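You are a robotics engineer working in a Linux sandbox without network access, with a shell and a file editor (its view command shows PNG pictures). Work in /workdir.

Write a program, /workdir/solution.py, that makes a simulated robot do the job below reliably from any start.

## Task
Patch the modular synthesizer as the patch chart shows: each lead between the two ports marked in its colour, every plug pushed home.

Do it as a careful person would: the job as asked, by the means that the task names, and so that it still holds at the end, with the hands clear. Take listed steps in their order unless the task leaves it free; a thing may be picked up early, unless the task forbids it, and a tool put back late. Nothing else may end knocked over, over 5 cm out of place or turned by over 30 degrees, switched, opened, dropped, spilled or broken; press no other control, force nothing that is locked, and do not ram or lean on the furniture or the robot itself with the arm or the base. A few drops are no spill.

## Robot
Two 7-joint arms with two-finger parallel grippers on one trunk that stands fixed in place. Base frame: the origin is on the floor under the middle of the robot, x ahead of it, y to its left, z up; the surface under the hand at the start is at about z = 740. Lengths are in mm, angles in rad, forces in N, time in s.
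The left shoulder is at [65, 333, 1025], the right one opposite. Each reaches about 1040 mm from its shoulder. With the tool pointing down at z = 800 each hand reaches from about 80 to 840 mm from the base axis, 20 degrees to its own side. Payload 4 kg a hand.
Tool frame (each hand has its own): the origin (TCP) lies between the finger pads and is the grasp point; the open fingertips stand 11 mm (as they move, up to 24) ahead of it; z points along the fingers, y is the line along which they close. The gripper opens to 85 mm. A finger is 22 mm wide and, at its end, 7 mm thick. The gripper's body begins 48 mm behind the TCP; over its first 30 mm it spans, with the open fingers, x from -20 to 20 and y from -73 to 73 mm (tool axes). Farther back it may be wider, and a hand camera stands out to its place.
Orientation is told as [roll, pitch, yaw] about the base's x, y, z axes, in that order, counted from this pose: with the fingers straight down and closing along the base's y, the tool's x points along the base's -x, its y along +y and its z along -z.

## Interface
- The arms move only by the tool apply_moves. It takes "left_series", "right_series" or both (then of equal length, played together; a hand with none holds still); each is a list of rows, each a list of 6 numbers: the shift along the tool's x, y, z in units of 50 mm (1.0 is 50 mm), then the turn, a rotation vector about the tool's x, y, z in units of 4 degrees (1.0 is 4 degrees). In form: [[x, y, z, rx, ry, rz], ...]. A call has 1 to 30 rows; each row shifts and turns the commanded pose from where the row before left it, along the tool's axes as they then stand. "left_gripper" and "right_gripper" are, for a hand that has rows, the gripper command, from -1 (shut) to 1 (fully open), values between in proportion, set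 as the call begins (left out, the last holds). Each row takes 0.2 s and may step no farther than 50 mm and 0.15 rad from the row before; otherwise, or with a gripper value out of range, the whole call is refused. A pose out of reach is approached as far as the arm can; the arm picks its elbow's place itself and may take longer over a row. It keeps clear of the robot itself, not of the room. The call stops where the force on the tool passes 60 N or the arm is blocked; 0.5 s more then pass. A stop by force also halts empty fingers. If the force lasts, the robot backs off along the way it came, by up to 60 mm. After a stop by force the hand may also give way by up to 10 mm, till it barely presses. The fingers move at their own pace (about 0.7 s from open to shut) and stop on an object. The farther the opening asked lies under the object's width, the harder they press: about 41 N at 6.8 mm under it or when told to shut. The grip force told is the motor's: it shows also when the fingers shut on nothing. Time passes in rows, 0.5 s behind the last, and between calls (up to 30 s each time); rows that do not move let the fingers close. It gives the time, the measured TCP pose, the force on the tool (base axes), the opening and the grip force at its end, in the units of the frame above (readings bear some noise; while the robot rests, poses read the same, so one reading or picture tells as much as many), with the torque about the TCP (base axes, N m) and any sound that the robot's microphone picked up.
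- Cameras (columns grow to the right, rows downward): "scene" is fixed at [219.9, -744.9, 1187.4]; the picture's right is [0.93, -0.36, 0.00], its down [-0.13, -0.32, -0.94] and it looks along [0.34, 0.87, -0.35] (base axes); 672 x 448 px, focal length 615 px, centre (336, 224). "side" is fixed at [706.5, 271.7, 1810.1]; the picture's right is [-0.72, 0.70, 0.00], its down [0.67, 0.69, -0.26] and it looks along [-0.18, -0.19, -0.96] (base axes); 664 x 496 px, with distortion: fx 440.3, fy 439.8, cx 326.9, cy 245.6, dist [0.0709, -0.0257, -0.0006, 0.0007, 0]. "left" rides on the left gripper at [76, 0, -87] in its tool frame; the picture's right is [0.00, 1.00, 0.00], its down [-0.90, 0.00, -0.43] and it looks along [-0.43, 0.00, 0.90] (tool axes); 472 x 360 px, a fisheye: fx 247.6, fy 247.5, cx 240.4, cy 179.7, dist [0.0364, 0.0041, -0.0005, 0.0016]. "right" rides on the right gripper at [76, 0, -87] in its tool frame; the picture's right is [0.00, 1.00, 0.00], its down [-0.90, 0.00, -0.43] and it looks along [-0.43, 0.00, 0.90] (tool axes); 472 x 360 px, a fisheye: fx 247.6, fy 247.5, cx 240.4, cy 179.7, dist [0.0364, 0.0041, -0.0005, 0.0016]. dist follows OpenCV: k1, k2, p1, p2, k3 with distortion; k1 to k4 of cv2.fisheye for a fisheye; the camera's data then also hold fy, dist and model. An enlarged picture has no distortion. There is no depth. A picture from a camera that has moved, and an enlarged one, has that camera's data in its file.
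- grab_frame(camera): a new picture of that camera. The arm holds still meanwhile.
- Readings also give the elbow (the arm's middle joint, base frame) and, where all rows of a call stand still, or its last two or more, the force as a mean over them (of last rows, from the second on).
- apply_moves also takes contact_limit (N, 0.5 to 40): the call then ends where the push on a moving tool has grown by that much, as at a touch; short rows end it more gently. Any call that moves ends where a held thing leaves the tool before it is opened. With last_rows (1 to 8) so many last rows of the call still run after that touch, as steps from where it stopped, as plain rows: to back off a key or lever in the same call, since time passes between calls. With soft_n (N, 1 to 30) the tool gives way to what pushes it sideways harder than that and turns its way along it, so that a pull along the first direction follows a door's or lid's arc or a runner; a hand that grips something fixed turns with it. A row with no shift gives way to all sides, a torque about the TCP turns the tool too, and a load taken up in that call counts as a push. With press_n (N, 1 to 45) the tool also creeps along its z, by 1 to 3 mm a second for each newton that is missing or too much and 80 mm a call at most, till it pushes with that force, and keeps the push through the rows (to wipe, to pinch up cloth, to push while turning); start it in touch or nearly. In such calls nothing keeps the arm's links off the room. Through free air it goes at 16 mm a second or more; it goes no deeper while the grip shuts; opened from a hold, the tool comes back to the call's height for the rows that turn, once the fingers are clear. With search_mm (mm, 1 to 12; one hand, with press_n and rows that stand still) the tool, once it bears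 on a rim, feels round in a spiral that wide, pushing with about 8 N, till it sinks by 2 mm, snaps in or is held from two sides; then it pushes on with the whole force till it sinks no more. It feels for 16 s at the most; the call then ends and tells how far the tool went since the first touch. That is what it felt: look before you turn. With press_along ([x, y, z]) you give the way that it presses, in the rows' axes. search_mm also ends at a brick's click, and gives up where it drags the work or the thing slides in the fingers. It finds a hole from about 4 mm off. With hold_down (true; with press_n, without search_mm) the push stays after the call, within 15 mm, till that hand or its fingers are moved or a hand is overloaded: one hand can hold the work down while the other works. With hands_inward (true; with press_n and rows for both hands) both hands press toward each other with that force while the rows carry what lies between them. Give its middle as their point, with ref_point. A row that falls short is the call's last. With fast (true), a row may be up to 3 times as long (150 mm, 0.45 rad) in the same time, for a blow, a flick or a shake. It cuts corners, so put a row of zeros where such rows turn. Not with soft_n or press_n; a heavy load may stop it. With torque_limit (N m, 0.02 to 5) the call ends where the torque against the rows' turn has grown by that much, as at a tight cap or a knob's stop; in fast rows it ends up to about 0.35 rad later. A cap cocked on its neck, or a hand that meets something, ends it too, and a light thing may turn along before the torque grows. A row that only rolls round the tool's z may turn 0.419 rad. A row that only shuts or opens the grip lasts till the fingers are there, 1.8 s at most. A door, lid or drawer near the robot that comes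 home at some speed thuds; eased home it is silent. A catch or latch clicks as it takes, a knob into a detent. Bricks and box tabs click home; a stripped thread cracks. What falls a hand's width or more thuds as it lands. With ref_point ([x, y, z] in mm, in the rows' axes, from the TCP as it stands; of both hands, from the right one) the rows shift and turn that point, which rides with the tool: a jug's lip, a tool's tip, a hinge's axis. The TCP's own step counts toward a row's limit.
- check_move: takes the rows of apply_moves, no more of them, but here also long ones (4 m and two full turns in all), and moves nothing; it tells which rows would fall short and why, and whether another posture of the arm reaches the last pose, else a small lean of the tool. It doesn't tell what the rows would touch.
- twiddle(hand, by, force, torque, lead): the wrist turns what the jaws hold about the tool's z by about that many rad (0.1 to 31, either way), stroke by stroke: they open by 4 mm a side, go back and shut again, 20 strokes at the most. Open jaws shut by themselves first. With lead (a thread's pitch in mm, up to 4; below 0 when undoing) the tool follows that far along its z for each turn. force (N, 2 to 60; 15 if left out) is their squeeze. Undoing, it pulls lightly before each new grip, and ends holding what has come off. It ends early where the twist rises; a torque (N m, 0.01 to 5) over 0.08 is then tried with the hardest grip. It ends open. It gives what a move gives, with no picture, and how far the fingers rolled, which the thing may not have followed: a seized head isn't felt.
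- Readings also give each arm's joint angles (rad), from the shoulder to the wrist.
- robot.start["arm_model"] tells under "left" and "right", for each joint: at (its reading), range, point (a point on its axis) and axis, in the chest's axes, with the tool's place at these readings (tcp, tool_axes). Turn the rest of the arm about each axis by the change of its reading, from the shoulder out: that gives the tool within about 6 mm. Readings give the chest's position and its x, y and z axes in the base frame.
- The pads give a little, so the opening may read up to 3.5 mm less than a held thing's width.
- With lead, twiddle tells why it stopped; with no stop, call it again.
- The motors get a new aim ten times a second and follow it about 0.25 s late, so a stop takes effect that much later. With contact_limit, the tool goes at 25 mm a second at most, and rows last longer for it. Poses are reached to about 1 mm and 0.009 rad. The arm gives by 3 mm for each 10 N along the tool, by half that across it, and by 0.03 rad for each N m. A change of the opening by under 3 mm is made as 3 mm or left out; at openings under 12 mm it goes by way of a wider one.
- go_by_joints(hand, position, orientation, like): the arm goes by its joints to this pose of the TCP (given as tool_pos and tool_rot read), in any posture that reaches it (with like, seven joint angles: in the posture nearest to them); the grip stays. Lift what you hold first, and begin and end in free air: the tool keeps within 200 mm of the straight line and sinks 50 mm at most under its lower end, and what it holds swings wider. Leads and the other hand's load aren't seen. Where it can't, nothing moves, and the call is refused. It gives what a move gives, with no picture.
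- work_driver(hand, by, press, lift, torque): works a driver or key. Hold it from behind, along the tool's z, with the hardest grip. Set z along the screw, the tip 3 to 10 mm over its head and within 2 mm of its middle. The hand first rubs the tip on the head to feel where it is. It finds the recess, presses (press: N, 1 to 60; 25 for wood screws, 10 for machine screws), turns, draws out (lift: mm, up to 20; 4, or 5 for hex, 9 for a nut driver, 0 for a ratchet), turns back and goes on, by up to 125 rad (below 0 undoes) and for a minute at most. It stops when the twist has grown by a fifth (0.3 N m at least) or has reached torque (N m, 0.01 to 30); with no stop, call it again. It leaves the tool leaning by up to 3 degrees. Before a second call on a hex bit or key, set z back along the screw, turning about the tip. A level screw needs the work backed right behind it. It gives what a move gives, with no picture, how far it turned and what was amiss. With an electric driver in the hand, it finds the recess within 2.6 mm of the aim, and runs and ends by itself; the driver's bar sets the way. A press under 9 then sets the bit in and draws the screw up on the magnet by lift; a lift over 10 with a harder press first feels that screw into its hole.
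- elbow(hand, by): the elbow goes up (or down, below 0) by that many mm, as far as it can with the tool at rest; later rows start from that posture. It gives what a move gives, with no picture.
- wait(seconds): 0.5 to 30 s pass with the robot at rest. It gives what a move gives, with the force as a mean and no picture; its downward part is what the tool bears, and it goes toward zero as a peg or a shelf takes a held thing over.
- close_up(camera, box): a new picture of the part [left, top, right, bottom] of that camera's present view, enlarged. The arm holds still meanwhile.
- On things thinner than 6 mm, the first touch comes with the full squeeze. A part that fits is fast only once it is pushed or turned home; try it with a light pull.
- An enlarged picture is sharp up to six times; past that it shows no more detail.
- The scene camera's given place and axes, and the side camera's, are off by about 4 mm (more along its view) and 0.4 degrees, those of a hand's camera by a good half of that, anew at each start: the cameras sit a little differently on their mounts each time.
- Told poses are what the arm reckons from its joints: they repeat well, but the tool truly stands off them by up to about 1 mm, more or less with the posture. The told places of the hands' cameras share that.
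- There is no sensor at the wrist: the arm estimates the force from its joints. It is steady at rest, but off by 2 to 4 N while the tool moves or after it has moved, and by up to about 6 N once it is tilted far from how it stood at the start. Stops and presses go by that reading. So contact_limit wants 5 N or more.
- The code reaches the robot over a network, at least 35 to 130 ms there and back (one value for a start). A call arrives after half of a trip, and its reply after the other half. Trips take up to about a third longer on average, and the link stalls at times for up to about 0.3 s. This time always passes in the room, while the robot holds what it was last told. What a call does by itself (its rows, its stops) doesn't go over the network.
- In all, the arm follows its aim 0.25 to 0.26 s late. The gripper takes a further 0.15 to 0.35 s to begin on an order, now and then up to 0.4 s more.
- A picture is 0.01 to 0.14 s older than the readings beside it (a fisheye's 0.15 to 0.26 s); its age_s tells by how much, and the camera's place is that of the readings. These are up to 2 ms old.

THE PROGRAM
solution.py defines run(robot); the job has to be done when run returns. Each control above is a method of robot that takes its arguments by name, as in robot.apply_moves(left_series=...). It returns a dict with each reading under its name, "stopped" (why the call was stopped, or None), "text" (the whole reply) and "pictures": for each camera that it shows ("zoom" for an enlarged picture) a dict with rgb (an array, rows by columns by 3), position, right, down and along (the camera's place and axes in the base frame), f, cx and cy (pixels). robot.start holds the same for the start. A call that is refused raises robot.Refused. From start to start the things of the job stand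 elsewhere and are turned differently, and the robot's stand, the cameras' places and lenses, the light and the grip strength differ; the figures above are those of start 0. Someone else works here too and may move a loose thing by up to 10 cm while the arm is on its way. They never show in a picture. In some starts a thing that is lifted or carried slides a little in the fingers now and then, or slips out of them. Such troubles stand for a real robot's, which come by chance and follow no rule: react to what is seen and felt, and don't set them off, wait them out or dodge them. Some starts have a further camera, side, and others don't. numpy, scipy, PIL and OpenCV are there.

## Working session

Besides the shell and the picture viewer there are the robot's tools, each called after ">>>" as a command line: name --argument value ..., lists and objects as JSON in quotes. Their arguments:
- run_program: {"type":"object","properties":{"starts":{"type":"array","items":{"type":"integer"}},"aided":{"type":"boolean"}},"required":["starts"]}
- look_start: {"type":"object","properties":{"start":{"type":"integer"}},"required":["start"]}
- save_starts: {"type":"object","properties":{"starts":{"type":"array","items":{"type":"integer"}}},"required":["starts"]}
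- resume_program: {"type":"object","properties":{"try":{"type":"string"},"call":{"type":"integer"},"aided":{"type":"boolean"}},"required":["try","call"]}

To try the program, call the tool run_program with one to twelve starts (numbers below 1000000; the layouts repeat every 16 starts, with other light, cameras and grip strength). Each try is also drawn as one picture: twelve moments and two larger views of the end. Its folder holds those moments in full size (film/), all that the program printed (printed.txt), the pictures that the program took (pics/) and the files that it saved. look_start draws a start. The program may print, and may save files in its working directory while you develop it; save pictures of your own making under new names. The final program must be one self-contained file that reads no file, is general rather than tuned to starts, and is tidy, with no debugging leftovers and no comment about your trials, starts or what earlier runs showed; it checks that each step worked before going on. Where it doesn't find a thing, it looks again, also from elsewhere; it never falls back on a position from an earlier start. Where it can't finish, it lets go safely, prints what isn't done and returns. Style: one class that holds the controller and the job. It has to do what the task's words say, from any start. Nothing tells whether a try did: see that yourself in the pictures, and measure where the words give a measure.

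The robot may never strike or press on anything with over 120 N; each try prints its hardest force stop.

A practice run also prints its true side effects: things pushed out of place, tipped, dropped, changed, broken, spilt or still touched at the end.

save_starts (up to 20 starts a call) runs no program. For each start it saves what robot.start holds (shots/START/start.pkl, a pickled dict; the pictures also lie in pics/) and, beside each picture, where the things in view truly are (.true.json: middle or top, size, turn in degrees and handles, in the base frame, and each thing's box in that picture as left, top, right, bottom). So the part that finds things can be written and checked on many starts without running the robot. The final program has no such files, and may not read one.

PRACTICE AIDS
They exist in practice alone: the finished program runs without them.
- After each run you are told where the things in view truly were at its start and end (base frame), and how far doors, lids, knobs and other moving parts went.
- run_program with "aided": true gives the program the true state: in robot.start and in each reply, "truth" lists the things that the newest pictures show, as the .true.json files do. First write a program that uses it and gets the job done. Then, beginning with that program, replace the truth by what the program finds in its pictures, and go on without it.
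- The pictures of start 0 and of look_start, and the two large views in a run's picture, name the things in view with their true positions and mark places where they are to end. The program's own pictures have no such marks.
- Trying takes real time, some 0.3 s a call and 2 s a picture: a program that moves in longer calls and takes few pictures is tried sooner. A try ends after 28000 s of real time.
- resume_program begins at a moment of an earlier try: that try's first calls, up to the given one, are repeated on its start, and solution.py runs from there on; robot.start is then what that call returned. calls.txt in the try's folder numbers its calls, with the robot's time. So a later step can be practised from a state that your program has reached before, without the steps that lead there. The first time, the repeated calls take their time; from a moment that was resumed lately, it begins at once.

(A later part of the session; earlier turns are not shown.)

View /workdir/tmp/m.png

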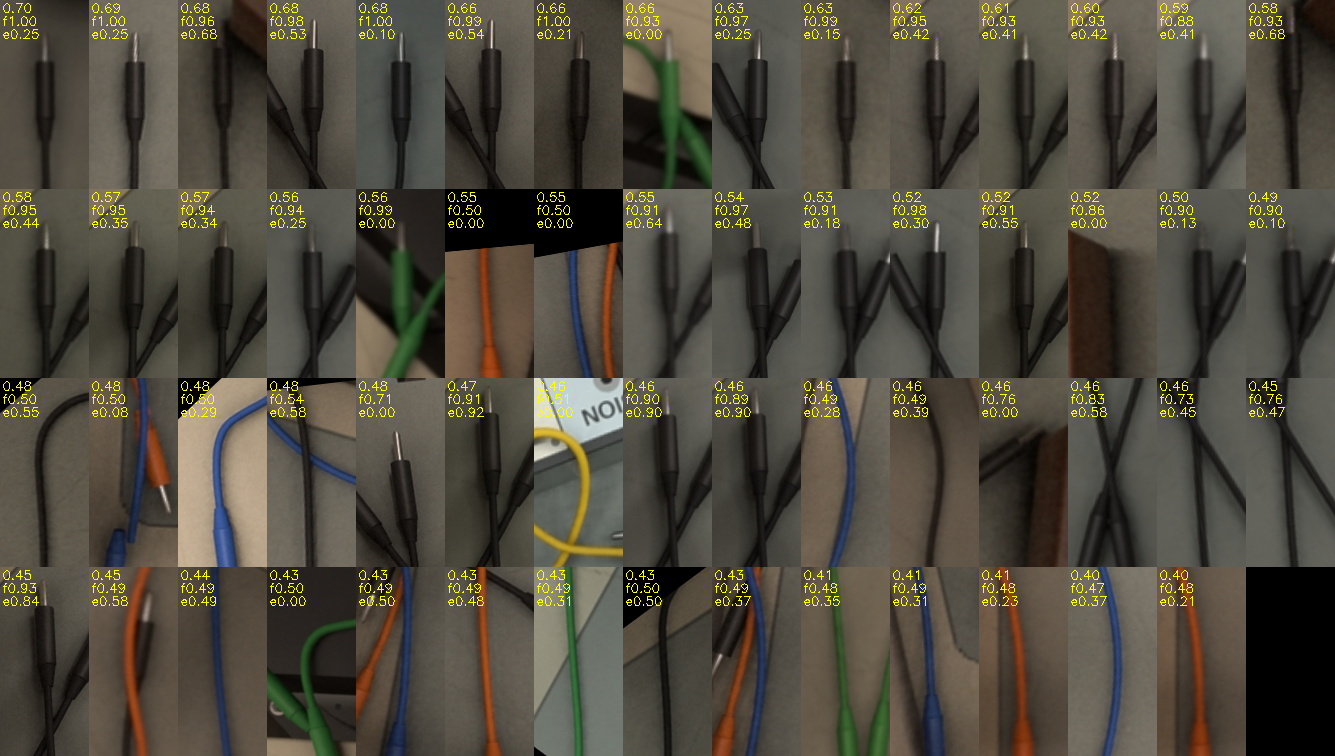

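```bash
cd /workdir && wc -l main.py dev.py && sed -n 1,420p main.py
```

```text
 1338 main.py
   91 dev.py
 1429 total
"""Patch a modular synthesizer as its chart shows.

A plug that lies on the table can only be taken from above, across its barrel, and cannot be pushed
home in that grip. So one hand lifts a lead by one plug, the other hand takes the plug that dangles,
tip down, and the first hand lets go and takes its own plug anew in the same way. Then each hand
finds its jack with its own camera and presses its plug home. Lengths are in mm, angles in degrees.
"""
import collections
import functools
import itertools
import math

import cv2
import numpy as np
from scipy.ndimage import map_coordinates
from scipy.optimize import least_squares
from scipy.spatial.transform import Rotation

UP = np.array([0.0, 0.0, 1.0])
SIDE = {"left": 1, "right": -1}
OTHER = {"left": "right", "right": "left"}
TOOL_AT_ZERO = np.diag([-1.0, 1.0, -1.0])

# Hue and its tolerance for each colour of lead; black is told by its darkness.
HUES = {"red": (-2, 12), "orange": (22, 11), "yellow": (47, 13), "green": (133, 35),
        "blue": (224, 22), "purple": (276, 26)}

# The panel, in its own axes: to the right, away from the robot, up. A jack is (column, row from the far side).
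JACKS = {(c, r): np.array([(c - 2.5) * 48, (1 - r) * 33, 0.0]) for c in range(6) for r in range(3)}
KNOBS = np.array([[(c - 2.5) * 48, 73.0, 18.0] for c in range(6)])
FIELD = (-144.0, 144.0, -53.5, 87.5)
CASE = (-161.0, 161.0, -59.5, 93.5)
CARD = (-170.0, 170.0, -135.0, 135.0)
TABLE_GUESS, PANEL_HEIGHT = 740.0, 49.3
MAP_SCALE = 0.6

# A plug's place is the middle of its barrel, its axis points to the tip.
BARREL_RADIUS, CABLE_RADIUS, PIN, SEATED = 4.5, 1.8, 14.0, 12.8
SLOPE = 36.0
PLUG_IN_TOOL = np.array([-6.2, 0.0, 20.4])
PIN_IN_TOOL = PLUG_IN_TOOL + 20 * np.array([-math.cos(math.radians(SLOPE)), 0.0, math.sin(math.radians(SLOPE))])

# The gripper as boxes in the tool frame (low corner, high corner), and the arm's reach to its wrist.
GRIPPER = np.array([[[-11, -22, -14], [11, 22, 24]], [[-20, -42, -48], [20, 42, -14]],
                    [[-22, -66, -80], [22, 66, -48]], [[-54, -50, -170], [98, 50, -80]]], float)
GRIPPER_CORNERS = np.array([corner for box in GRIPPER for corner in itertools.product(*box.T)])
WRIST_BACK, WRIST_NEAR, WRIST_FAR = 310.0, 262.0, 712.0

# A wall stands on the left: how near to the panel's middle till it is measured, and the wrist's room from it.
WALL_GUESS, WRIST_ROOM = 385.0, 95.0

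# Where a plug dangles while it changes hands: over the free table before the synthesizer.
HANDOVER = np.array([400.0, 0.0, 865.0])

# A way to take a lying lead: whether it is barred, its cost, the plug (place, axis), where the fingers shut, the
# tool's pose and, if they shut on the cable, the way that it is drawn. Drawing costs more than a fair grasp.
Grasp = collections.namedtuple("Grasp", "barred cost plug place pose draw")
DRAW_COST = 15.0


def unit(v):
    v = np.asarray(v, float)
    return v / np.linalg.norm(v, axis=-1, keepdims=True)


def heading(azimuth):
    return np.array([math.cos(math.radians(azimuth)), math.sin(math.radians(azimuth)), 0.0])


def turn(axis, angle):
    return Rotation.from_rotvec(unit(axis) * math.radians(angle)).as_matrix()


def pointing(azimuth, slope):
    """Tool axes for fingers that point this way and this far below level, with the camera on top."""
    s, c = math.sin(math.radians(slope)), math.cos(math.radians(slope))
    z, x = c * heading(azimuth) - s * UP, s * heading(azimuth) + c * UP
    return np.column_stack([x, np.cross(z, x), z])


def from_above(axis):
    """Tool axes to take a lying plug across its barrel, with the camera over the cable."""
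    return pointing(math.degrees(math.atan2(-axis[1], -axis[0])), 90)


def between(start, end, fraction):
    """The pose (place, axes) at this fraction of the straight way from one pose to another."""
    rotation = Rotation.from_matrix(start[1].T @ end[1]).as_rotvec()
    return start[0] + fraction * np.subtract(end[0], start[0]), start[1] @ cv2.Rodrigues(rotation * fraction)[0]


def apart(one, other):
    """The distance and the angle between two poses."""
    return np.linalg.norm(np.subtract(one[0], other[0])), math.degrees(Rotation.from_matrix(one[1].T @ other[1]).magnitude())


def around(place, reach):
    """The corners of a box that reaches this far to either side of a place."""
    return place + np.array(list(itertools.product((-1, 1), repeat=3))) * reach


def gripper_gap(points):
    """How far points of the tool frame lie outside the gripper; below 0 they are inside it."""
    beyond = np.maximum(GRIPPER[:, 0] - points[..., None, :], points[..., None, :] - GRIPPER[:, 1])
    return (np.linalg.norm(np.maximum(beyond, 0), axis=-1) + np.minimum(beyond.max(-1), 0)).min(-1)


def project(picture, points):
    """The pixels (column, row) at which a picture shows points of the base frame."""
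    d = np.asarray(points, float) - picture["position"]
    x, y, z = d @ picture["right"], d @ picture["down"], d @ picture["along"]
    if picture.get("model") == "fisheye":
        r = np.hypot(x, y) + 1e-9
        t = np.arctan2(r, z)
        gain = t * np.polyval([*picture["dist"][::-1], 1.0], t * t) / r
    else:
        gain = 1.0 / np.maximum(z, 1.0)
    return np.stack([picture["f"] * x * gain + picture["cx"],
                     picture.get("fy", picture["f"]) * y * gain + picture["cy"]], -1)


def sample(image, pixels):
    return map_coordinates(image, [pixels[..., 1], pixels[..., 0]], order=1, cval=0.0)


def plane_grid(origin, axes, extent, scale):
    """Points of a plane, laid out as a picture of it from above."""
    u, v = np.meshgrid(np.arange(extent[0], extent[1] + 1e-6, scale), np.arange(extent[3], extent[2] - 1e-6, -scale))
    return origin + u[..., None] * axes[:, 0] + v[..., None] * axes[:, 1]


def rectify(picture, grid):
    pixels = project(picture, grid).astype(np.float32)
    return cv2.remap(picture["rgb"], pixels[..., 0], pixels[..., 1], cv2.INTER_LINEAR).astype(np.float32)


def balanced_hsv(rgb):
    """Hue, saturation and value, with the picture's colour cast taken out."""
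    rgb = cv2.GaussianBlur(rgb.astype(np.float32), (0, 0), 0.7) + 1
    grey = rgb.mean(2, keepdims=True)
    cast = np.median((rgb / grey)[grey[..., 0] >= np.percentile(grey, 40)], axis=0)
    return cv2.split(cv2.cvtColor((rgb / cast).astype(np.float32), cv2.COLOR_RGB2HSV))


def surround(image, size):
    """The brightness that would be there without the dark marks narrower than size pixels."""
    return cv2.morphologyEx(image, cv2.MORPH_CLOSE, np.ones((int(size) | 1,) * 2, np.uint8)) + 1


def peak(scores):
    """The highest score and its place (column, row), to a fraction of a pixel."""
    _, best, _, (x, y) = cv2.minMaxLoc(scores)
    place = np.array([x, y], float)
    for k, (line, i) in enumerate(((scores[y], x), (scores[:, x], y))):
        if 0 < i < len(line) - 1:
            place[k] += 0.5 * (line[i + 1] - line[i - 1]) / (2 * line[i] - line[i - 1] - line[i + 1] + 1e-12)
    return best, place


class Patcher:
    """The robot's controller and the job. A step that goes wrong raises RuntimeError and is tried anew."""

    def __init__(self, robot):
        self.robot = robot
        self.state = robot.start
        self.arms = robot.start["arm_model"]
        self.chest = np.array(robot.start["chest position"], float)
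        self.lens = {hand: (robot.start["pictures"][hand], self.pose(hand)) for hand in SIDE}
        self.camera_shift = {hand: np.zeros(3) for hand in SIDE}
        self.hold = {hand: None for hand in SIDE}
        self.way_out = {hand: [] for hand in SIDE}
        self.panel = self.panel_map = self.table = self.wall = self.card = self.chart = None
        self.sighted = {}
        self.missed = []
        self.laid_down = 0
        self.seated = {}
        self.proud = {}
        self.failures = 0
        self.random = np.random.default_rng(0)

    # ------------------------------------------------------------------ arms

    def pose(self, hand):
        axes = Rotation.from_euler("xyz", self.state[hand + "_tool_rot"]).as_matrix() @ TOOL_AT_ZERO
        return np.array(self.state[hand + "_tool_pos"], float), axes

    def call(self, control, **arguments):
        """Use a control, keep its readings, and notice a plug that has left the fingers."""
        self.state = reply = getattr(self.robot, control)(**arguments)
        if reply["stopped"] and any(self.hold.values()):
            self.state = self.robot.wait(seconds=0.8)
        for hand in SIDE:
            if self.hold[hand] and self.state[hand + "_width"] < 1.0:
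                self.hold[hand] = None
                raise RuntimeError(f"the lead slipped out of the {hand} hand")
            if self.hold[hand] == "upright" and not self.on_barrel(hand):
                self.hold[hand] = "askew"
                raise RuntimeError(f"the plug slid in the {hand} hand")
        return reply

    def on_barrel(self, hand):
        return 7.5 < self.state[hand + "_width"] < 10.5

    def shoulder(self, hand):
        return self.chest + self.arms[hand]["point"][1]

    def wrist_offset(self, hand, place, axes):
        return place - WRIST_BACK * axes[:, 2] - self.shoulder(hand)

    def clear_of_shoulder(self, hand, place, axes):
        """The place, raised if the arm cannot fold far enough for it."""
        offset = self.wrist_offset(hand, place, axes)
        if np.linalg.norm(offset) >= WRIST_NEAR:
            return place
        return place + UP * (math.sqrt(WRIST_NEAR ** 2 - offset[:2] @ offset[:2]) - offset[2])

    def within_reach(self, hand, place, axes):
        """The tool axes, leant toward the shoulder as far as needed to reach the place."""
        hinge = np.cross(place - self.shoulder(hand), UP)
        for lean in range(0, 46, 2):
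            leant = turn(hinge, lean) @ axes
            if np.linalg.norm(self.wrist_offset(hand, place, leant)) <= WRIST_FAR:
                break
        return leant

    def forward(self, hand, angles):
        """The tool's place and axes and each joint's point and axis at these joint angles."""
        arm = self.arms[hand]
        axes, shift, points, directions = np.eye(3), self.chest, [], []
        for point, axis, change in zip(np.array(arm["point"]), unit(arm["axis"]), angles - np.array(arm["at"])):
            points.append(axes @ point + shift)
            directions.append(axes @ axis)
            axes = axes @ cv2.Rodrigues(axis * change)[0]
            shift = points[-1] - axes @ point
        return axes @ arm["tcp"] + shift, axes @ np.array(arm["tool_axes"]).T, np.array(points), np.array(directions)

    def posture(self, hand, place, axes, same_wrist):
        """Joint angles for a pose, with the elbow up and a little inward, and the wrist bent upward or as it is now."""
        angles = np.array([0.3, 0.6, 0.3, 1.8, 1.5, -0.8, 0.0])
        for _ in range(100):
            tool, tool_axes, points, directions = self.forward(hand, angles)
            line = unit(points[5] - points[1]) * SIDE[hand]
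            up, elbow = unit(UP - line * line[2]), points[3] - points[1]
            lean = unit(elbow) @ unit((points[5] - points[1]) * [1, 1, 0])
            swivel = max(np.interp(-axes[2, 2], [0.7, 0.95], [10, 25]), np.interp(lean, [0.1, 0.45], [28, 10]))
            error = np.r_[(place - tool) / 300, Rotation.from_matrix(axes @ tool_axes.T).as_rotvec(),
                          math.radians(swivel) - math.atan2(elbow @ np.cross(line, up), elbow @ up)]
            if abs(error).max() < 1e-3:
                break
            jacobian = np.vstack([np.cross(directions, tool - points).T / 300, directions.T,
                                  np.r_[directions[:3] @ line, np.zeros(4)]])
            step = jacobian.T @ np.linalg.solve(jacobian @ jacobian.T + 1e-3 * np.eye(7), error)
            angles += step * min(1.0, 0.4 / abs(step).max())
        wrist = np.sign(self.state[hand + "_joint angles"][5]) if same_wrist else -1
        for middle, sign in ((1, 1), (3, 1), (5, wrist)):
            if angles[middle] * sign < 0:
                angles[middle - 1:middle + 2] += math.pi, -2 * angles[middle], math.pi
        return (angles + math.pi) % (2 * math.pi) - math.pi

    def swing(self, hand, place, axes, same_wrist=False):
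        """Go to a pose by the joints, which also sets the arm's posture; by rows if there is no such way."""
        place = self.clear_of_shoulder(hand, np.asarray(place, float), axes)
        orientation = Rotation.from_matrix(axes @ TOOL_AT_ZERO).as_euler("xyz").tolist()
        for like in (self.posture(hand, place, axes, same_wrist).tolist(), list(self.state[hand + "_joint angles"])):
            try:
                reply = self.call("go_by_joints", hand=hand, position=place.tolist(), orientation=orientation, like=like)
            except self.robot.Refused:
                continue
            if reply["stopped"]:
                raise RuntimeError(f"the {hand} arm was stopped: {reply['stopped']}")
            return
        self.play(self.rows({hand: (place, axes)}, 30))
        if not self.is_at(hand, place, axes):
            raise RuntimeError(f"the {hand} arm found no way")

    def is_at(self, hand, place, axes):
        distance, angle = apart(self.pose(hand), (self.clear_of_shoulder(hand, place, axes), axes))
        return distance < 12 and angle < 6

    def glide(self, targets):
        """Take one hand, or both by turns, along a straight way in short swings, so that no elbow strays."""
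        starts = {hand: self.pose(hand) for hand in targets}
        distance, angle = np.max([apart(starts[hand], targets[hand]) for hand in targets], axis=0)
        count = math.ceil(max(distance / (75 if len(targets) == 2 else 200), angle / 45))
        leeway = np.clip(0.1 * distance + 0.4 * angle, 6, 30)
        done = 0.0
        while max(distance, angle) > 2 and done < 0.999:
            for shorter in (1, 0.7, 0.5, 0.35, 0.25):
                fraction = min(1.0, done + shorter / count)
                poses = {hand: between(starts[hand], targets[hand], fraction) for hand in targets}
                if all(self.straying(hand, *pose) < leeway for hand, pose in poses.items()):
                    break
            for hand in sorted(poses, key=lambda each: -apart(poses[each], self.pose(OTHER[each]))[0]):
                self.swing(hand, *poses[hand], same_wrist=True)
            done = fraction

    def straying(self, hand, place, axes):
        """How far the tool would leave the straight line half way through a swing to this pose."""
        place = self.clear_of_shoulder(hand, place, axes)
        halfway = (self.posture(hand, place, axes, True) + self.state[hand + "_joint angles"]) / 2
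        return np.linalg.norm(self.forward(hand, halfway)[0] - (place + self.pose(hand)[0]) / 2)

    def rows(self, targets, step):
        """Rows that ease each hand along a straight way to its target, round the shoulder if need be."""
        def count(starts, ends, spare):
            distance, angle = np.max([apart(starts[hand], ends[hand]) for hand in targets], axis=0)
            return max(1, math.ceil(spare * max(distance / step, angle / 8)))

        starts = before = {hand: self.pose(hand) for hand in targets}
        series = {hand: [] for hand in targets}
        for even in np.linspace(0, 1, count(starts, targets, 1.3) + 1)[1:]:
            eased = 0.5 * even + 0.25 * (1 - math.cos(math.pi * even))
            poses = {hand: between(starts[hand], targets[hand], eased) for hand in targets}
            poses = {hand: (self.clear_of_shoulder(hand, *pose), pose[1]) for hand, pose in poses.items()}
            parts = np.linspace(0, 1, count(before, poses, 1) + 1)
            for hand in targets:
                way = [between(before[hand], poses[hand], part) for part in parts]
                series[hand] += [[*(a.T @ (q - p) / 50), *(Rotation.from_matrix(a.T @ b).as_rotvec(degrees=True) / 4)]
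                                 for (p, a), (q, b) in zip(way, way[1:])]
            before = poses
        return series

    def play(self, series, opening=None):
        """Play rows for one or both hands, in as many calls as it takes."""
        for first in range(0, len(next(iter(series.values()))), 29):
            arguments = {hand + "_series": rows[first:first + 29] + [[0.0] * 6] for hand, rows in series.items()}
            if opening is not None:
                arguments.update({hand + "_gripper": opening / 42.5 - 1 for hand in series})
            stopped = self.call("apply_moves", **arguments)["stopped"]
            if stopped:
                raise RuntimeError(f"a move was stopped: {stopped}")

    def move_together(self, targets, step=45.0, opening=None):
        """Move one or both hands by rows; where an arm falls short, it goes the rest of the way by its joints."""
        targets = {hand: (np.asarray(place, float), axes) for hand, (place, axes) in targets.items()}
        self.play(self.rows(targets, step), opening)
        for hand, target in targets.items():
            if not self.is_at(hand, *target):
                self.swing(hand, *target, same_wrist=True)

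    def move(self, hand, place, axes=None, step=45.0, opening=None):
        self.move_together({hand: (place, self.pose(hand)[1] if axes is None else axes)}, step, opening)

    def grip(self, hand, opening):
        """Open or shut the fingers, and wait till they are there or press on something."""
        self.hold[hand] = None
        self.call("apply_moves", **{hand + "_series": [[0.0] * 6], hand + "_gripper": opening / 42.5 - 1})
        if abs(self.state[hand + "_width"] - opening) > 3 and self.state[hand + "_grasp_force"] < 10:
            self.call("wait", seconds=0.8)

    def take(self, hand, hold, what):
        """Shut the fingers on a plug's barrel, or else open them again."""
        opening = self.state[hand + "_width"]
        self.grip(hand, 0)
        if not self.on_barrel(hand):
            self.grip(hand, opening)
            raise RuntimeError(f"{what} was missed")
        self.hold[hand] = hold

    def feel(self, hand, direction, distance, step=1.5):
        """Move a hand this way in short steps till it touches; tells whether it did."""
        start, axes = self.pose(hand)
        for _ in range(8):
            before = (self.pose(hand)[0] - start) @ direction
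            count = min(30, round((distance - before) / step))
            if count < 1:
                return False
            self.call("apply_moves", **{hand + "_series": [[*(axes.T @ direction * step / 50), 0, 0, 0]] * count},
                      contact_limit=6)
            if (self.pose(hand)[0] - start) @ direction < before + 0.7 * step:
                return True
        return True

    def touch_down(self, hand, ease):
        """Lower a hand till it touches, and ease it off again; gives the fingertips' height over the table."""
        axes = self.pose(hand)[1]
        lowest = self.table + abs(axes[2]) @ [11, self.state[hand + "_width"] / 2 + 7, 24]
        if not self.feel(hand, -UP, self.pose(hand)[0][2] - lowest - 10, step=4):
            self.feel(hand, -UP, 25)
        height = self.pose(hand)[0][2] - lowest
        self.move(hand, self.pose(hand)[0] + (ease if height < 2.5 else 0.3) * UP, axes)
        return height

    def back_out(self, hand):
        """Leave the synthesizer or the table by the way that the hand came."""
        while self.way_out[hand]:
            self.move(hand, *self.way_out[hand].pop(), step=25)

    def points_down(self, hand):
        return self.pose(hand)[1][2, 2] < -0.85

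    def parked(self, hand):
        """The pose of a hand that is out of the way: up and to its own side."""
        y = self.wall - WRIST_ROOM - 85 if hand == "left" else -265.0
        return np.array([450.0, y, 1070.0]), pointing(-80 * SIDE[hand], 80)

    def wayside(self, hand, place):
        """A pose between a place and the parked one, so that the hand turns and tilts one after the other."""
        middle = (place + self.parked(hand)[0]) / 2
        room = (self.wall - WRIST_ROOM - 25 - middle[1]) / 250 if hand == "left" else 1.0
        return middle, pointing(-SIDE[hand] * math.degrees(math.asin(np.clip(room, 0, 0.85))), SLOPE)

    def park(self, hand):
        self.back_out(hand)
        if self.pose(hand)[0][2] < 1015 and not self.points_down(hand):
            self.glide({hand: self.wayside(hand, self.pose(hand)[0])})
        if max(apart(self.pose(hand), self.parked(hand))) > 10:
            self.swing(hand, *self.parked(hand))

    # --------------------------------------------------------------- cameras

    def look(self, hand, pixels=None, margin=10):
        """A picture from a hand's camera, enlarged on these pixels of its view if any are given."""
        if pixels is None:
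            picture = self.robot.grab_frame(camera=hand)["pictures"][hand]
        else:
            size = np.array(self.lens[hand][0]["rgb"].shape[1::-1])
            low = np.clip(pixels.min(0) - margin, size * [0.1, 0.0], size * 0.9 - 70)
            high = np.clip(pixels.max(0) + margin, low + 70, size * 0.9)
            picture = self.robot.close_up(camera=hand, box=[int(v) for v in (*low, *high)])["pictures"]["zoom"]
```

```bash
cd /workdir && sed -n 420,860p main.py
```

```text
            picture = self.robot.close_up(camera=hand, box=[int(v) for v in (*low, *high)])["pictures"]["zoom"]
        return {**picture, "position": picture["position"] + self.pose(hand)[1] @ self.camera_shift[hand]}

    def zoom(self, hand, points, margin=6):
        """A picture from a hand's camera, enlarged on these points."""
        (place, axes), (lens, (lens_place, lens_axes)) = self.pose(hand), self.lens[hand]
        return self.look(hand, project(lens, lens_place + (points - place) @ axes @ lens_axes.T), margin)

    def calibrate(self, hand):
        """Find how the camera sits on its mount, from the outline of the open fingertips."""
        place, axes = self.pose(hand)
        half = self.state[hand + "_width"] / 2
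        outline, outward = [], []
        for s in (-1, 1):
            for a, b, normal in (([8.1, s * (half + 1.5), 11.6], [8.1, s * (half + 5.5), 11.6], UP),
                                 ([6.1, s * half, 11.6], [-9.3, s * half, 11.6], [0, -s, 0]),
                                 ([-11.3, s * half, 8.6], [-11.3, s * half, -12], [0, -s, 0])):
                outline.append(place + np.linspace(a, b, 8) @ axes.T)
                outward.append(axes @ normal)
        outline = np.array(outline)
        picture = self.zoom(hand, outline.reshape(-1, 3), margin=16)
        grey = cv2.GaussianBlur(picture["rgb"].astype(np.float32).mean(2), (0, 0), 0.8)
        pixels = project(picture, outline)
        normals = unit(pixels[:, -1] - pixels[:, 0])[:, ::-1] * [-1, 1]
        normals *= np.sign(((project(picture, outline[:, 0] + outward) - pixels[:, 0]) * normals).sum(1))[:, None]
        shift = np.zeros(3)
        for reach in (26, 8):
            across = np.arange(-reach, reach, 0.25)
            probes = project(picture, outline - shift)[:, :, None] + across[:, None] * normals[:, None, None]
            steepest = np.gradient(sample(grey, probes), axis=2).argmax(2)
            edges = np.take_along_axis(probes, steepest[..., None, None], 2)[:, :, 0]
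            fit = least_squares(lambda x: ((project(picture, outline - x) - edges) * normals[:, None]).sum(2).ravel(),
                                shift, loss="cauchy", f_scale=reach / 8)
            shift = fit.x
        if np.mean(abs(fit.fun) < 2) < 0.75 or np.linalg.norm(shift) > 12:
            return False
        self.camera_shift[hand] += axes.T @ shift
        return True

    # ------------------------------------------------------- panel and chart

    def on_panel(self, points, panel=None):
        origin, axes = panel or self.panel
        return origin + np.asarray(points, float) @ axes.T

    def in_panel(self, points):
        return (np.asarray(points, float) - self.panel[0]) @ self.panel[1]

    def panel_yaw(self):
        return math.degrees(math.atan2(self.panel[1][1, 1], self.panel[1][0, 1]))

    @staticmethod
    def corners(extent):
        return np.array([[u, v, 0.0] for u in extent[:2] for v in extent[2:]])

    @staticmethod
    def panel_sketch(scale):
        """How the panel roughly looks: a light field with dark jacks, labels and knobs in a dark case."""
        u, v, _ = np.moveaxis(plane_grid(np.zeros(3), np.eye(3), CASE, scale), -1, 0)
        sketch = ((u > FIELD[0]) & (u < FIELD[1]) & (v > FIELD[2]) & (v < FIELD[3])).astype(np.float32)
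        across = u % 48 - 24
        sketch[np.hypot(across, v - KNOBS[0, 1]) < 9] = 0
        sketch[(abs(across) < 13) & (abs(v - 51) < 4)] = 0.6
        for row in (-33, 0, 33):
            sketch[np.hypot(across, v - row) < 5] = 0.5
            sketch[(abs(across) < 11) & (abs(v - row + 11.5) < 3)] = 0.65
        return sketch

    def spot_panel(self, picture):
        """Where in a picture the panel roughly lies, or None."""
        sketch, extent, scale = self.panel_sketch(2.0), (-420, 420, -300, 300), 2.0
        middle = np.array([630.0, picture["position"][1], TABLE_GUESS + PANEL_HEIGHT])
        best, panel = 0.5, None
        for yaw in np.arange(-45, 46, 2.5):
            axes = np.column_stack([heading(yaw - 90), heading(yaw), UP])
            grid = plane_grid(middle, axes, extent, scale)
            view = np.log(rectify(picture, grid).mean(2) + 30)
            score, (x, y) = peak(cv2.matchTemplate(view, sketch, cv2.TM_CCOEFF_NORMED))
            if score > best:
                best, panel = score, (grid[round(y), round(x)] - axes @ [CASE[0], CASE[3], 0], axes)
        return panel

    def fit_panel(self, picture, panel, marks, seen_at):
        """The panel's pose that shows its marks where they were seen, and how far off each one stays."""
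        pixels = project(picture, self.on_panel(seen_at, panel))
        pixel_size = np.linalg.norm(panel[0] - picture["position"]) / picture["f"]

        def moved(x):
            return panel[0] + x[:3], cv2.Rodrigues(x[3:] / 100)[0] @ panel[1]

        def misfit(x):
            errors = (project(picture, self.on_panel(marks, moved(x))) - pixels) * pixel_size
            return np.r_[errors.ravel(), moved(x)[1][:2, 2] * 20]

        fit = least_squares(misfit, np.zeros(6), loss="soft_l1", f_scale=0.3)
        return moved(fit.x), np.hypot(*fit.fun[:-2].reshape(-1, 2).T)

    def fit_jacks(self, picture, panel):
        """The panel's pose from the rings of its empty jacks, or None."""
        scale, marks = 0.4, np.array(list(JACKS.values()))
        radius = np.hypot(*np.mgrid[-20:21, -20:21]) * scale
        for reach in (15, 6, 5):
            view = np.log(rectify(picture, plane_grid(*panel, CASE, scale)).mean(2) + 12)
            rings = 0
            for ring in (2, 3, 4.2, 5.4):
                band = np.exp(-(radius - ring) ** 2 / 0.72)
                kernel = band * (radius - np.average(radius, weights=band))
                rings = rings + cv2.filter2D(view, -1, kernel / abs(kernel).sum()) ** 2
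            seen_at = []
            for u, v, _ in marks:
                corner = np.round(np.array([u - CASE[0], CASE[3] - v]) / scale).astype(int) - reach
                x, y = corner + peak(rings[corner[1]:, corner[0]:][:2 * reach + 1, :2 * reach + 1])[1]
                seen_at.append([CASE[0] + x * scale, CASE[3] - y * scale, 0])
            panel, errors = self.fit_panel(picture, panel, marks, seen_at)
        return panel if np.sum(errors < 0.6) >= 15 else None

    @staticmethod
    def ink(picture, panel, margin):
        """The panel's print as seen from above, free of shadows and of coloured cables."""
        extent = np.array(CASE) + MAP_SCALE * margin * np.array([-1, 1, -1, 1])
        _, saturation, value = balanced_hsv(rectify(picture, plane_grid(*panel, extent, MAP_SCALE)))
        darkness = np.clip(1 - value / surround(value, 5 / MAP_SCALE), 0, 0.5) * (saturation < 0.42) * (value > 8)
        return cv2.GaussianBlur(darkness, (0, 0), 1.0)

    def match_panel(self, picture, panel, reach):
        """The panel's pose from its labels, as far as they show between the cables, or None."""
        labels = [jack + [0, -10, 0] for jack in JACKS.values()] + [[u, 51, 0] for u in KNOBS[:, 0]]
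        wide, high = 34, 14
        for margin in (int(reach / MAP_SCALE), 7):
            view = self.ink(picture, panel, margin)
            marks, scores = [], []
            for u, v, _ in labels:
                x, y = round((u - CASE[0]) / MAP_SCALE), round((CASE[3] - v) / MAP_SCALE)
                window = view[y - high:y + high + 1 + 2 * margin, x - wide:x + wide + 1 + 2 * margin]
                patch = self.panel_map[y - high:y + high + 1, x - wide:x + wide + 1]
                scores.append(cv2.matchTemplate(window + 0.01 * self.random.random(window.shape, np.float32),
                                                patch, cv2.TM_CCOEFF_NORMED))
                marks.append([u, v, 0.0])
            votes = sum(cv2.dilate(np.maximum(s, 0) ** 3, np.ones((5, 5))) for s in scores)
            low = np.maximum(np.round(peak(votes)[1]).astype(int) - 7, 0)
            peaks = [peak(s[low[1]:low[1] + 15, low[0]:low[0] + 15]) for s in scores]
            good = np.array([score > 0.6 for score, _ in peaks])
            if good.sum() < 5:
                return None
            shifts = np.array([[*((low + place - margin) * MAP_SCALE * [1, -1]), 0] for _, place in peaks])
            panel, errors = self.fit_panel(picture, panel, np.array(marks)[good], (marks + shifts)[good])
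        return panel if np.sum(errors < 0.6) >= max(5, 0.6 * len(errors)) else None

    def chart_diagrams(self, picture):
        """Every framed drawing of the panel in a picture: its corners and a straightened view."""
        value = picture["rgb"].astype(np.float32).max(2)
        dark = value < 0.6 * surround(cv2.GaussianBlur(value, (0, 0), 1), 21)
        outlines, family = cv2.findContours(dark.astype(np.uint8), cv2.RETR_CCOMP, cv2.CHAIN_APPROX_SIMPLE)
        holes = {}
        for outline, links in zip(outlines, family[0] if outlines else []):
            if links[3] >= 0 and cv2.contourArea(outline) > 300:
                holes.setdefault(links[3], []).append(outline)
        size = plane_grid(np.zeros(3), np.eye(3), CASE, 0.5).shape[1::-1]
        field = (self.corners(FIELD)[[1, 3, 2, 0], :2] - [CASE[0], CASE[3]]) * [2, -2]
        for parts in holes.values():
            hull = cv2.convexHull(np.vstack(parts))
            quad = cv2.approxPolyDP(hull, 0.03 * cv2.arcLength(hull, True), True)[:, 0].astype(np.float32)
            if len(quad) == 4 and cv2.contourArea(quad) > 4000:
                quad = quad[np.argsort(np.arctan2(*(quad - quad.mean(0)).T[::-1]))]
                mapping = cv2.getPerspectiveTransform(quad, field.astype(np.float32))
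                yield quad, cv2.warpPerspective(picture["rgb"], mapping, size)

    @staticmethod
    def chart_marks(view):
        """The pair of jacks that a straightened diagram marks in each colour, or None if it is unclear."""
        hue, saturation, value = balanced_hsv(view)
        grid = plane_grid(np.zeros(3), np.eye(3), CASE, 0.5)
        marks = {}
        for jack, place in JACKS.items():
            radius = np.linalg.norm(grid - place, axis=2)
            dot, paper = (radius > 2.5) & (radius < 4.2), (radius > 8) & (radius < 16)
            if np.median(saturation[dot]) > 0.35:
                tint = np.degrees(np.angle(np.exp(1j * np.radians(hue[dot])).mean()))
                colour = min(HUES, key=lambda name: abs((tint - HUES[name][0] + 180) % 360 - 180))
                marks.setdefault(colour, []).append(jack)
            elif np.median(value[dot]) < 0.45 * np.median(value[paper]):
                marks.setdefault("black", []).append(jack)
        return marks if marks and all(len(pair) == 2 for pair in marks.values()) else None

    # ----------------------------------------------------------------- plugs

    @staticmethod
    def colour_map(picture, colour, near):
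        """How much each pixel looks like a lead of this colour that is about at the point near."""
        if "hsv" not in picture:
            picture["hsv"] = balanced_hsv(picture["rgb"])
        hue, saturation, value = picture["hsv"]
        pixels_per_mm = picture["f"] / np.linalg.norm(near - picture["position"])
        if colour == "black":
            value = value / surround(value, 24 * pixels_per_mm)
            likeness = np.clip((0.82 - value) / 0.3, 0, 1) * np.clip((0.2 - saturation * value) / 0.08, 0, 1)
        else:
            off = ((hue - HUES[colour][0] + 180) % 360 - 180) / HUES[colour][1]
            tint = saturation * np.exp(-off ** 4)
            purest = cv2.dilate(cv2.blur(tint, (2, 2)), np.ones((int(10 * pixels_per_mm) | 1,) * 2))
            likeness = np.clip((tint / np.maximum(purest, 0.45) - 0.3) / 0.45, 0, 1)
        return cv2.GaussianBlur(likeness.astype(np.float32), (0, 0), 0.6 * pixels_per_mm)

    @staticmethod
    def plug_scores(views, places, axes):
        """How well plugs at these poses fit the views (picture, colour map): 1 at best."""
        probes = [(t, s * o, 0, w) for s in (-1, 1) for t in (-10, -6, -2, 2, 6, 10) for o, w in ((3.5, 1), (5.6, -1))]
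        probes += [(t, s * o, rim, w) for s in (-1, 1) for t, o, rim, w in (
            (11, 2.8, 3.3, 1.5), (13.3, 3.0, 3.3, -1.5), (-16, 2.2, 0, 0.7), (-17, 4.8, 0, -0.7),
            (-22, 0.8, 0, 0.7), (-22, 3.8, 0, -0.7), (-29, 0, 0, 0.7), (33, 0, 0, -0.7))]
        along, across, rim, weight = np.array(probes).T
        total = 0
        for picture, likeness in views:
            sight = unit(places - picture["position"])
            sideways = unit(np.cross(axes, sight))
            edge = np.cross(sideways, axes) * -np.sign((sight * axes).sum(1))[:, None]
            points = (places[:, None] + along[:, None] * axes[:, None] + across[:, None] * sideways[:, None]
                      + rim[:, None] * edge[:, None])
            total = total + sample(likeness, project(picture, points)) @ weight
        return total / len(views) / weight[weight > 0].sum()

    def refine_plug(self, views, place, axis, free):
        """The best-fitting plug pose near this one; free masks the base axes along which it may change."""
        for spread in (2.0, 1.3, 0.9, 0.6, 0.4, 0.25, 0.15, 0.1):
            places = place + spread * self.random.normal(size=(250, 3)) * free
            axes = unit(axis + spread * 0.06 * self.random.normal(size=(250, 3)) * free)
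            best = np.argsort(-self.plug_scores(views, places, axes))[:8]
            place, axis = places[best].mean(0), unit(axes[best].mean(0))
        return self.plug_scores(views, place[None], axis[None])[0], place, axis

    def best_plugs(self, views, places, axes, free, count):
        """Up to count distinct plugs, from every pairing of these places and axes, the best first."""
        places = places[np.all([sample(m, project(p, places)) > 0.55 for p, m in views], axis=0)]
        places = places[self.random.permutation(len(places))[:6000]]
        if not len(places):
            return []
        scores = np.array([self.plug_scores(views, places, np.tile(axis, (len(places), 1))) for axis in axes])
        found = []
        for _ in range(count + 3):
            k, i = np.unravel_index(scores.argmax(), scores.shape)
            if scores[k, i] < 0.25:
                break
            found.append(self.refine_plug(views, places[i], axes[k], free))
            scores[:, np.linalg.norm(places - places[i], axis=1) < 12] = 0
        plugs = []
        for plug in sorted(found, key=lambda f: -f[0]):
            if all(np.linalg.norm(plug[1] - other[1]) > 14 for other in plugs):
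                plugs.append(plug)
        return plugs[:count]

    @staticmethod
    def trace_cable(picture, likeness, place, axis, steps):
        """The way of the cable over the table from a lying plug, in steps of 5 mm, and how clearly each step shows."""
        ways, bearings, scores = (place - 25 * axis)[None, None], np.arctan2([-axis[1]], [-axis[0]]), np.zeros((1, 0))
        for _ in range(steps):
            bearings = (bearings[:, None] + np.radians([-20, -8, 0, 8, 20])).ravel()
            ahead = np.column_stack([np.cos(bearings), np.sin(bearings), 0 * bearings])
            ways, scores = np.repeat(ways, 5, axis=0), np.repeat(scores, 5, axis=0)
            ends = ways[:, -1] + 5 * ahead
            on, *beside = (sample(likeness, project(picture, ends + s * np.cross(ahead, UP))) for s in (0, -5, 5))
            ways, scores = np.hstack([ways, ends[:, None]]), np.column_stack([scores, on - np.maximum(*beside)])
            keep = np.argsort(-scores.sum(1))[:80]
            ways, bearings, scores = ways[keep], bearings[keep], scores[keep]
        return ways[0, 1:], scores[0]

    def lying_plugs(self, picture, colour, middle, reach, least):
        """The plugs of this colour that lie within reach of the point middle and fit this well, the clearest first."""
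        middle = np.r_[middle[:2], self.table + BARREL_RADIUS]
        places = plane_grid(middle, np.eye(3), (-reach, reach, -reach, reach), 2.0).reshape(-1, 3)
        sights = places - picture["position"]
        u, v, _ = self.in_panel(places + sights * PANEL_HEIGHT / sights[:, 2:]).T
        beside_case = (abs(u) > CASE[1] + 4) | (v < CASE[2] - 4) | (v > CASE[3] + 4)
        above_fingers = sights @ picture["down"] < 0.15 * sights @ picture["along"]
        view = picture, self.colour_map(picture, colour, middle)
        plugs = self.best_plugs([view], places[beside_case & above_fingers & (places[:, 1] < self.wall)],
                                [heading(a) for a in range(0, 360, 10)], np.array([1, 1, 0]), 4)
        steps = 20 if picture.get("model") == "fisheye" else 7
        return [plug for plug in plugs if plug[0] > least and self.trace_cable(*view, *plug[1:], steps)[1].mean() > 0.3][:2]

    # ---------------------------------------------------------------- survey

    def unfold(self):
        """Bring both arms into their working posture and find how their cameras sit."""
        down = pointing(180, 90)
        self.move_together({"left": ([450, 300, 1080], down), "right": ([450, -150, 1080], down)})
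        for hand in ("right", "left"):
            for x, y in ((380, 150), (350, 110), (410, 200)):
                self.swing(hand, [x, SIDE[hand] * y, 980], pointing(-80 * SIDE[hand], 45))
                if self.calibrate(hand):
                    break

    def find_panel(self):
        """Measure the panel and keep a map of its print."""
        self.swing("right", [400, -260, 1050], pointing(80, 80))
        for x, y in ((480, 210), (480, 40), (540, 270), (420, 130)):
            self.glide({"left": ([x, y, 1000], pointing(-35, 50))})
            rough = self.spot_panel(self.look("left"))
            if rough:
                self.glide({"left": (rough[0] + [-105, 65, 195], pointing(-30, 56))})
                rough = self.spot_panel(self.look("left"))
            if rough:
                picture = self.zoom("left", self.on_panel(self.corners(CASE), rough))
                self.panel = self.fit_jacks(picture, rough)
                if self.panel:
                    self.panel_map = self.ink(picture, self.panel, 0)
                    self.table, self.wall = self.panel[0][2] - PANEL_HEIGHT, self.panel[0][1] + WALL_GUESS
                    return
        raise RuntimeError("the synthesizer was not found")

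    def find_card(self, views):
        """Measure the card that the chart is on, from the corners of its diagram in these views (picture, corners)."""
        def on_card(x, points):
            return x[:3] + x[5] * points @ np.column_stack([heading(x[3] - 90), pointing(x[3], -x[4])[:, 2], UP]).T

        def misfit(x):
            errors = [project(picture, on_card(x, self.corners(FIELD)[[1, 3, 2, 0]])) - quad for picture, quad in views]
            return np.r_[np.ravel(errors), (on_card(x, self.corners(CARD)[0])[2] - self.table) / 3]

        fit = least_squares(misfit, [*(self.panel[0] + [250, 0, 100]), 0, 60, 1.2])
        self.card = on_card(fit.x, plane_grid(np.zeros(3), np.eye(3), CARD, 6.0).reshape(-1, 3))

    def read_chart(self):
        """The pair of jacks for each colour, as two looks at the chart agree on it."""
        readings = []
        for x, y, azimuth in ((-40, 130, -28), (-20, 100, -24), (-60, 120, -35), (-30, 40, -15), (-30, -20, -5)):
            self.glide({"left": (self.panel[0] + [x, y, 220], pointing(azimuth, 28))})
            for rough, _ in self.chart_diagrams(self.look("left")):
                picture = self.look("left", rough)
                for quad, view in self.chart_diagrams(picture):
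                    marks = self.chart_marks(view)
                    readings.append((marks, (picture, quad)))
                    views = [view for other, view in readings if other == marks]
                    if marks and len(views) > 1:
                        self.find_card(views)
                        return marks
        raise RuntimeError("the chart could not be read")

    def find_wall(self, picture):
        """Measure where the wall stands, from the dark line at its foot."""
        middle = np.array([picture["position"][0], self.panel[0][1], self.table])
        grid = plane_grid(middle, np.eye(3), (-300, 300, 320, 480), 1.0)
        view = np.log(rectify(picture, grid).mean(2) + 5)
        darkness = np.percentile(surround(view, 15) - 1 - view, 30, axis=1)
        if darkness.max() > 0.05:
            self.wall = grid[darkness.argmax(), 0, 1]

    def look_for(self, colours):
        """Look down on the table from one place after another till these leads are sighted."""
        x, y, _ = self.panel[0]
        left = self.wall - WRIST_ROOM - 35
        lookouts = [("left", x - 20, left, -90), ("right", x - 20, y - 265, 90), ("left", 400, 130, -90),
                    ("right", 400, -120, 90), ("left", x + 80, left - 15, 90), ("right", x + 60, y - 280, -90),
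                    ("left", 420, left - 15, 90), ("right", 400, 0, -90)]
        for hand in SIDE:
            self.park(hand)
        for number, (hand, x, y, azimuth) in enumerate(lookouts):
            self.park(OTHER[hand])
            place = np.array([x, y, 1020.0])
            self.swing(hand, place, self.within_reach(hand, place, pointing(azimuth, 90)))
            picture = self.look(hand)
            if number == 0:
                self.find_wall(picture)
            for colour in [colour for colour in colours if colour not in self.sighted]:
                for _, place, _ in self.lying_plugs(picture, colour, self.pose(hand)[0], 290, 0.45):
                    if all(np.linalg.norm(place - known) > 20 for known, _ in self.sighted.get(colour, [])):
                        close_up = self.zoom(hand, around(place, [80, 80, 0]))
                        for _, *plug in self.lying_plugs(close_up, colour, place, 60, 0.62 - 0.02 * self.failures):
                            self.sighted.setdefault(colour, []).append(plug)
            if all(colour in self.sighted for colour in colours):
                return

    # -------------------------------------------------------------- planning

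    def at_jack(self, jack, azimuth, back=0.0, up=0.0):
        """The tool's pose with its plug home in a jack, or this far behind and above that."""
        bearing = self.panel_yaw() + azimuth
        axes = pointing(bearing, SLOPE)
        return self.on_panel(JACKS[jack]) + (SEATED + up) * UP - back * heading(bearing) - axes @ PLUG_IN_TOOL, axes

    @staticmethod
    @functools.lru_cache(maxsize=None)
    def crowding(jack, azimuth, other):
        """How much a hand that comes to a jack from this side meets the plug in another one, or the knobs."""
        axes, heights = pointing(90 + azimuth, SLOPE), np.arange(10.0, 130.0, 10.0)
        points, weights = (KNOBS, 1.0) if other is None else (JACKS[other] + heights[:, None] * UP, (30 / (heights + 10)) ** 2)
        way = [JACKS[jack] + (SEATED + up) * UP - back * heading(90 + azimuth) for back, up in ((0, 0), (0, 22), (30, 40), (70, 75))]
        gaps = np.min([gripper_gap((points - plug) @ axes + PLUG_IN_TOOL) for plug in way], axis=0)
        return float(np.sum(weights * np.maximum(0, 14 - gaps) ** 2))

    def approaches(self, hand, jack, leading):
        """The sides from which a hand may come to a jack, each with how awkward it is for the arm."""
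        costs = {}
        for inward in range(-15, 41, 5) if leading else range(-40, 101, 5):
            azimuth = -SIDE[hand] * inward
            wrist = self.wrist_offset(hand, *self.at_jack(jack, azimuth))
            costs[azimuth] = (0.02 * (inward - 10) ** 2 + 3 * max(0, WRIST_NEAR + 10 - np.linalg.norm(wrist)) ** 2
                              + max(0, np.linalg.norm(wrist) - WRIST_FAR) ** 2
                              + max(0, (wrist + self.shoulder(hand))[1] + WRIST_ROOM - self.wall) ** 2)
        return costs

    def best_approach(self, costs, jack, taken):
        """The least cost of coming to a jack past the plugs in the taken ones, and the side for it."""
        return min((cost + sum(self.crowding(jack, azimuth, other) for other in [None, *taken]), azimuth)
                   for azimuth, cost in costs.items())

    def plan_order(self, chart):
        """The order of the leads in which the seated plugs are least in the way of the later ones."""
        sides = {jack: self.approaches(hand, jack, hand == "left")
                 for pair in chart.values() for hand, jack in zip(SIDE, pair)}

        @functools.lru_cache(maxsize=None)
        def rest(done):
            taken, plans = [jack for colour in done for jack in chart[colour]], []
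            for colour in sorted(set(chart) - done):
                first, second = chart[colour]
                cost, order = rest(done | {colour})
                plans.append((cost + self.best_approach(sides[first], first, taken)[0]
                              + self.best_approach(sides[second], second, taken + [first])[0], [colour] + order))
            return min(plans, default=(0.0, []))

        return rest(frozenset())[1]

    # ---------------------------------------------------------- taking a lead

    def nearer_hand(self, place):
        return "left" if self.in_panel(place)[0] < 0 else "right"

    def shunned(self, place):
        """How much a place on the table is to be avoided: under the patched leads, where a grasp failed, or far off."""
        u, v, _ = self.in_panel(place)
        under_leads = bool(self.seated) and abs(u) < CASE[1] + 15 and v > 0
        return 6 * under_leads + 6 * sum(np.linalg.norm(place - missed) < 12 for missed in self.missed) + place[0] / 1000

    def grasp_pose(self, hand, place, axis, draw=None):
        """The handiest lean of the tool over a lying plug, or over a cable that is to be drawn some way: how
        awkward it is, and the tool's pose."""
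        radius, way = (BARREL_RADIUS, np.zeros((1, 3))) if draw is None else (CABLE_RADIUS, np.outer([0, 1], draw))
        plugs = [JACKS[jack] + height * UP for jack in self.seated for height in (20, 40, 60)]
        solid = np.vstack([plane_grid(*self.panel, CASE, 6.0).reshape(-1, 3), self.on_panel([*KNOBS, *plugs]), self.card])
        solid = solid[np.linalg.norm((solid - place)[:, :2], axis=1) < 220]
        leans = []
```

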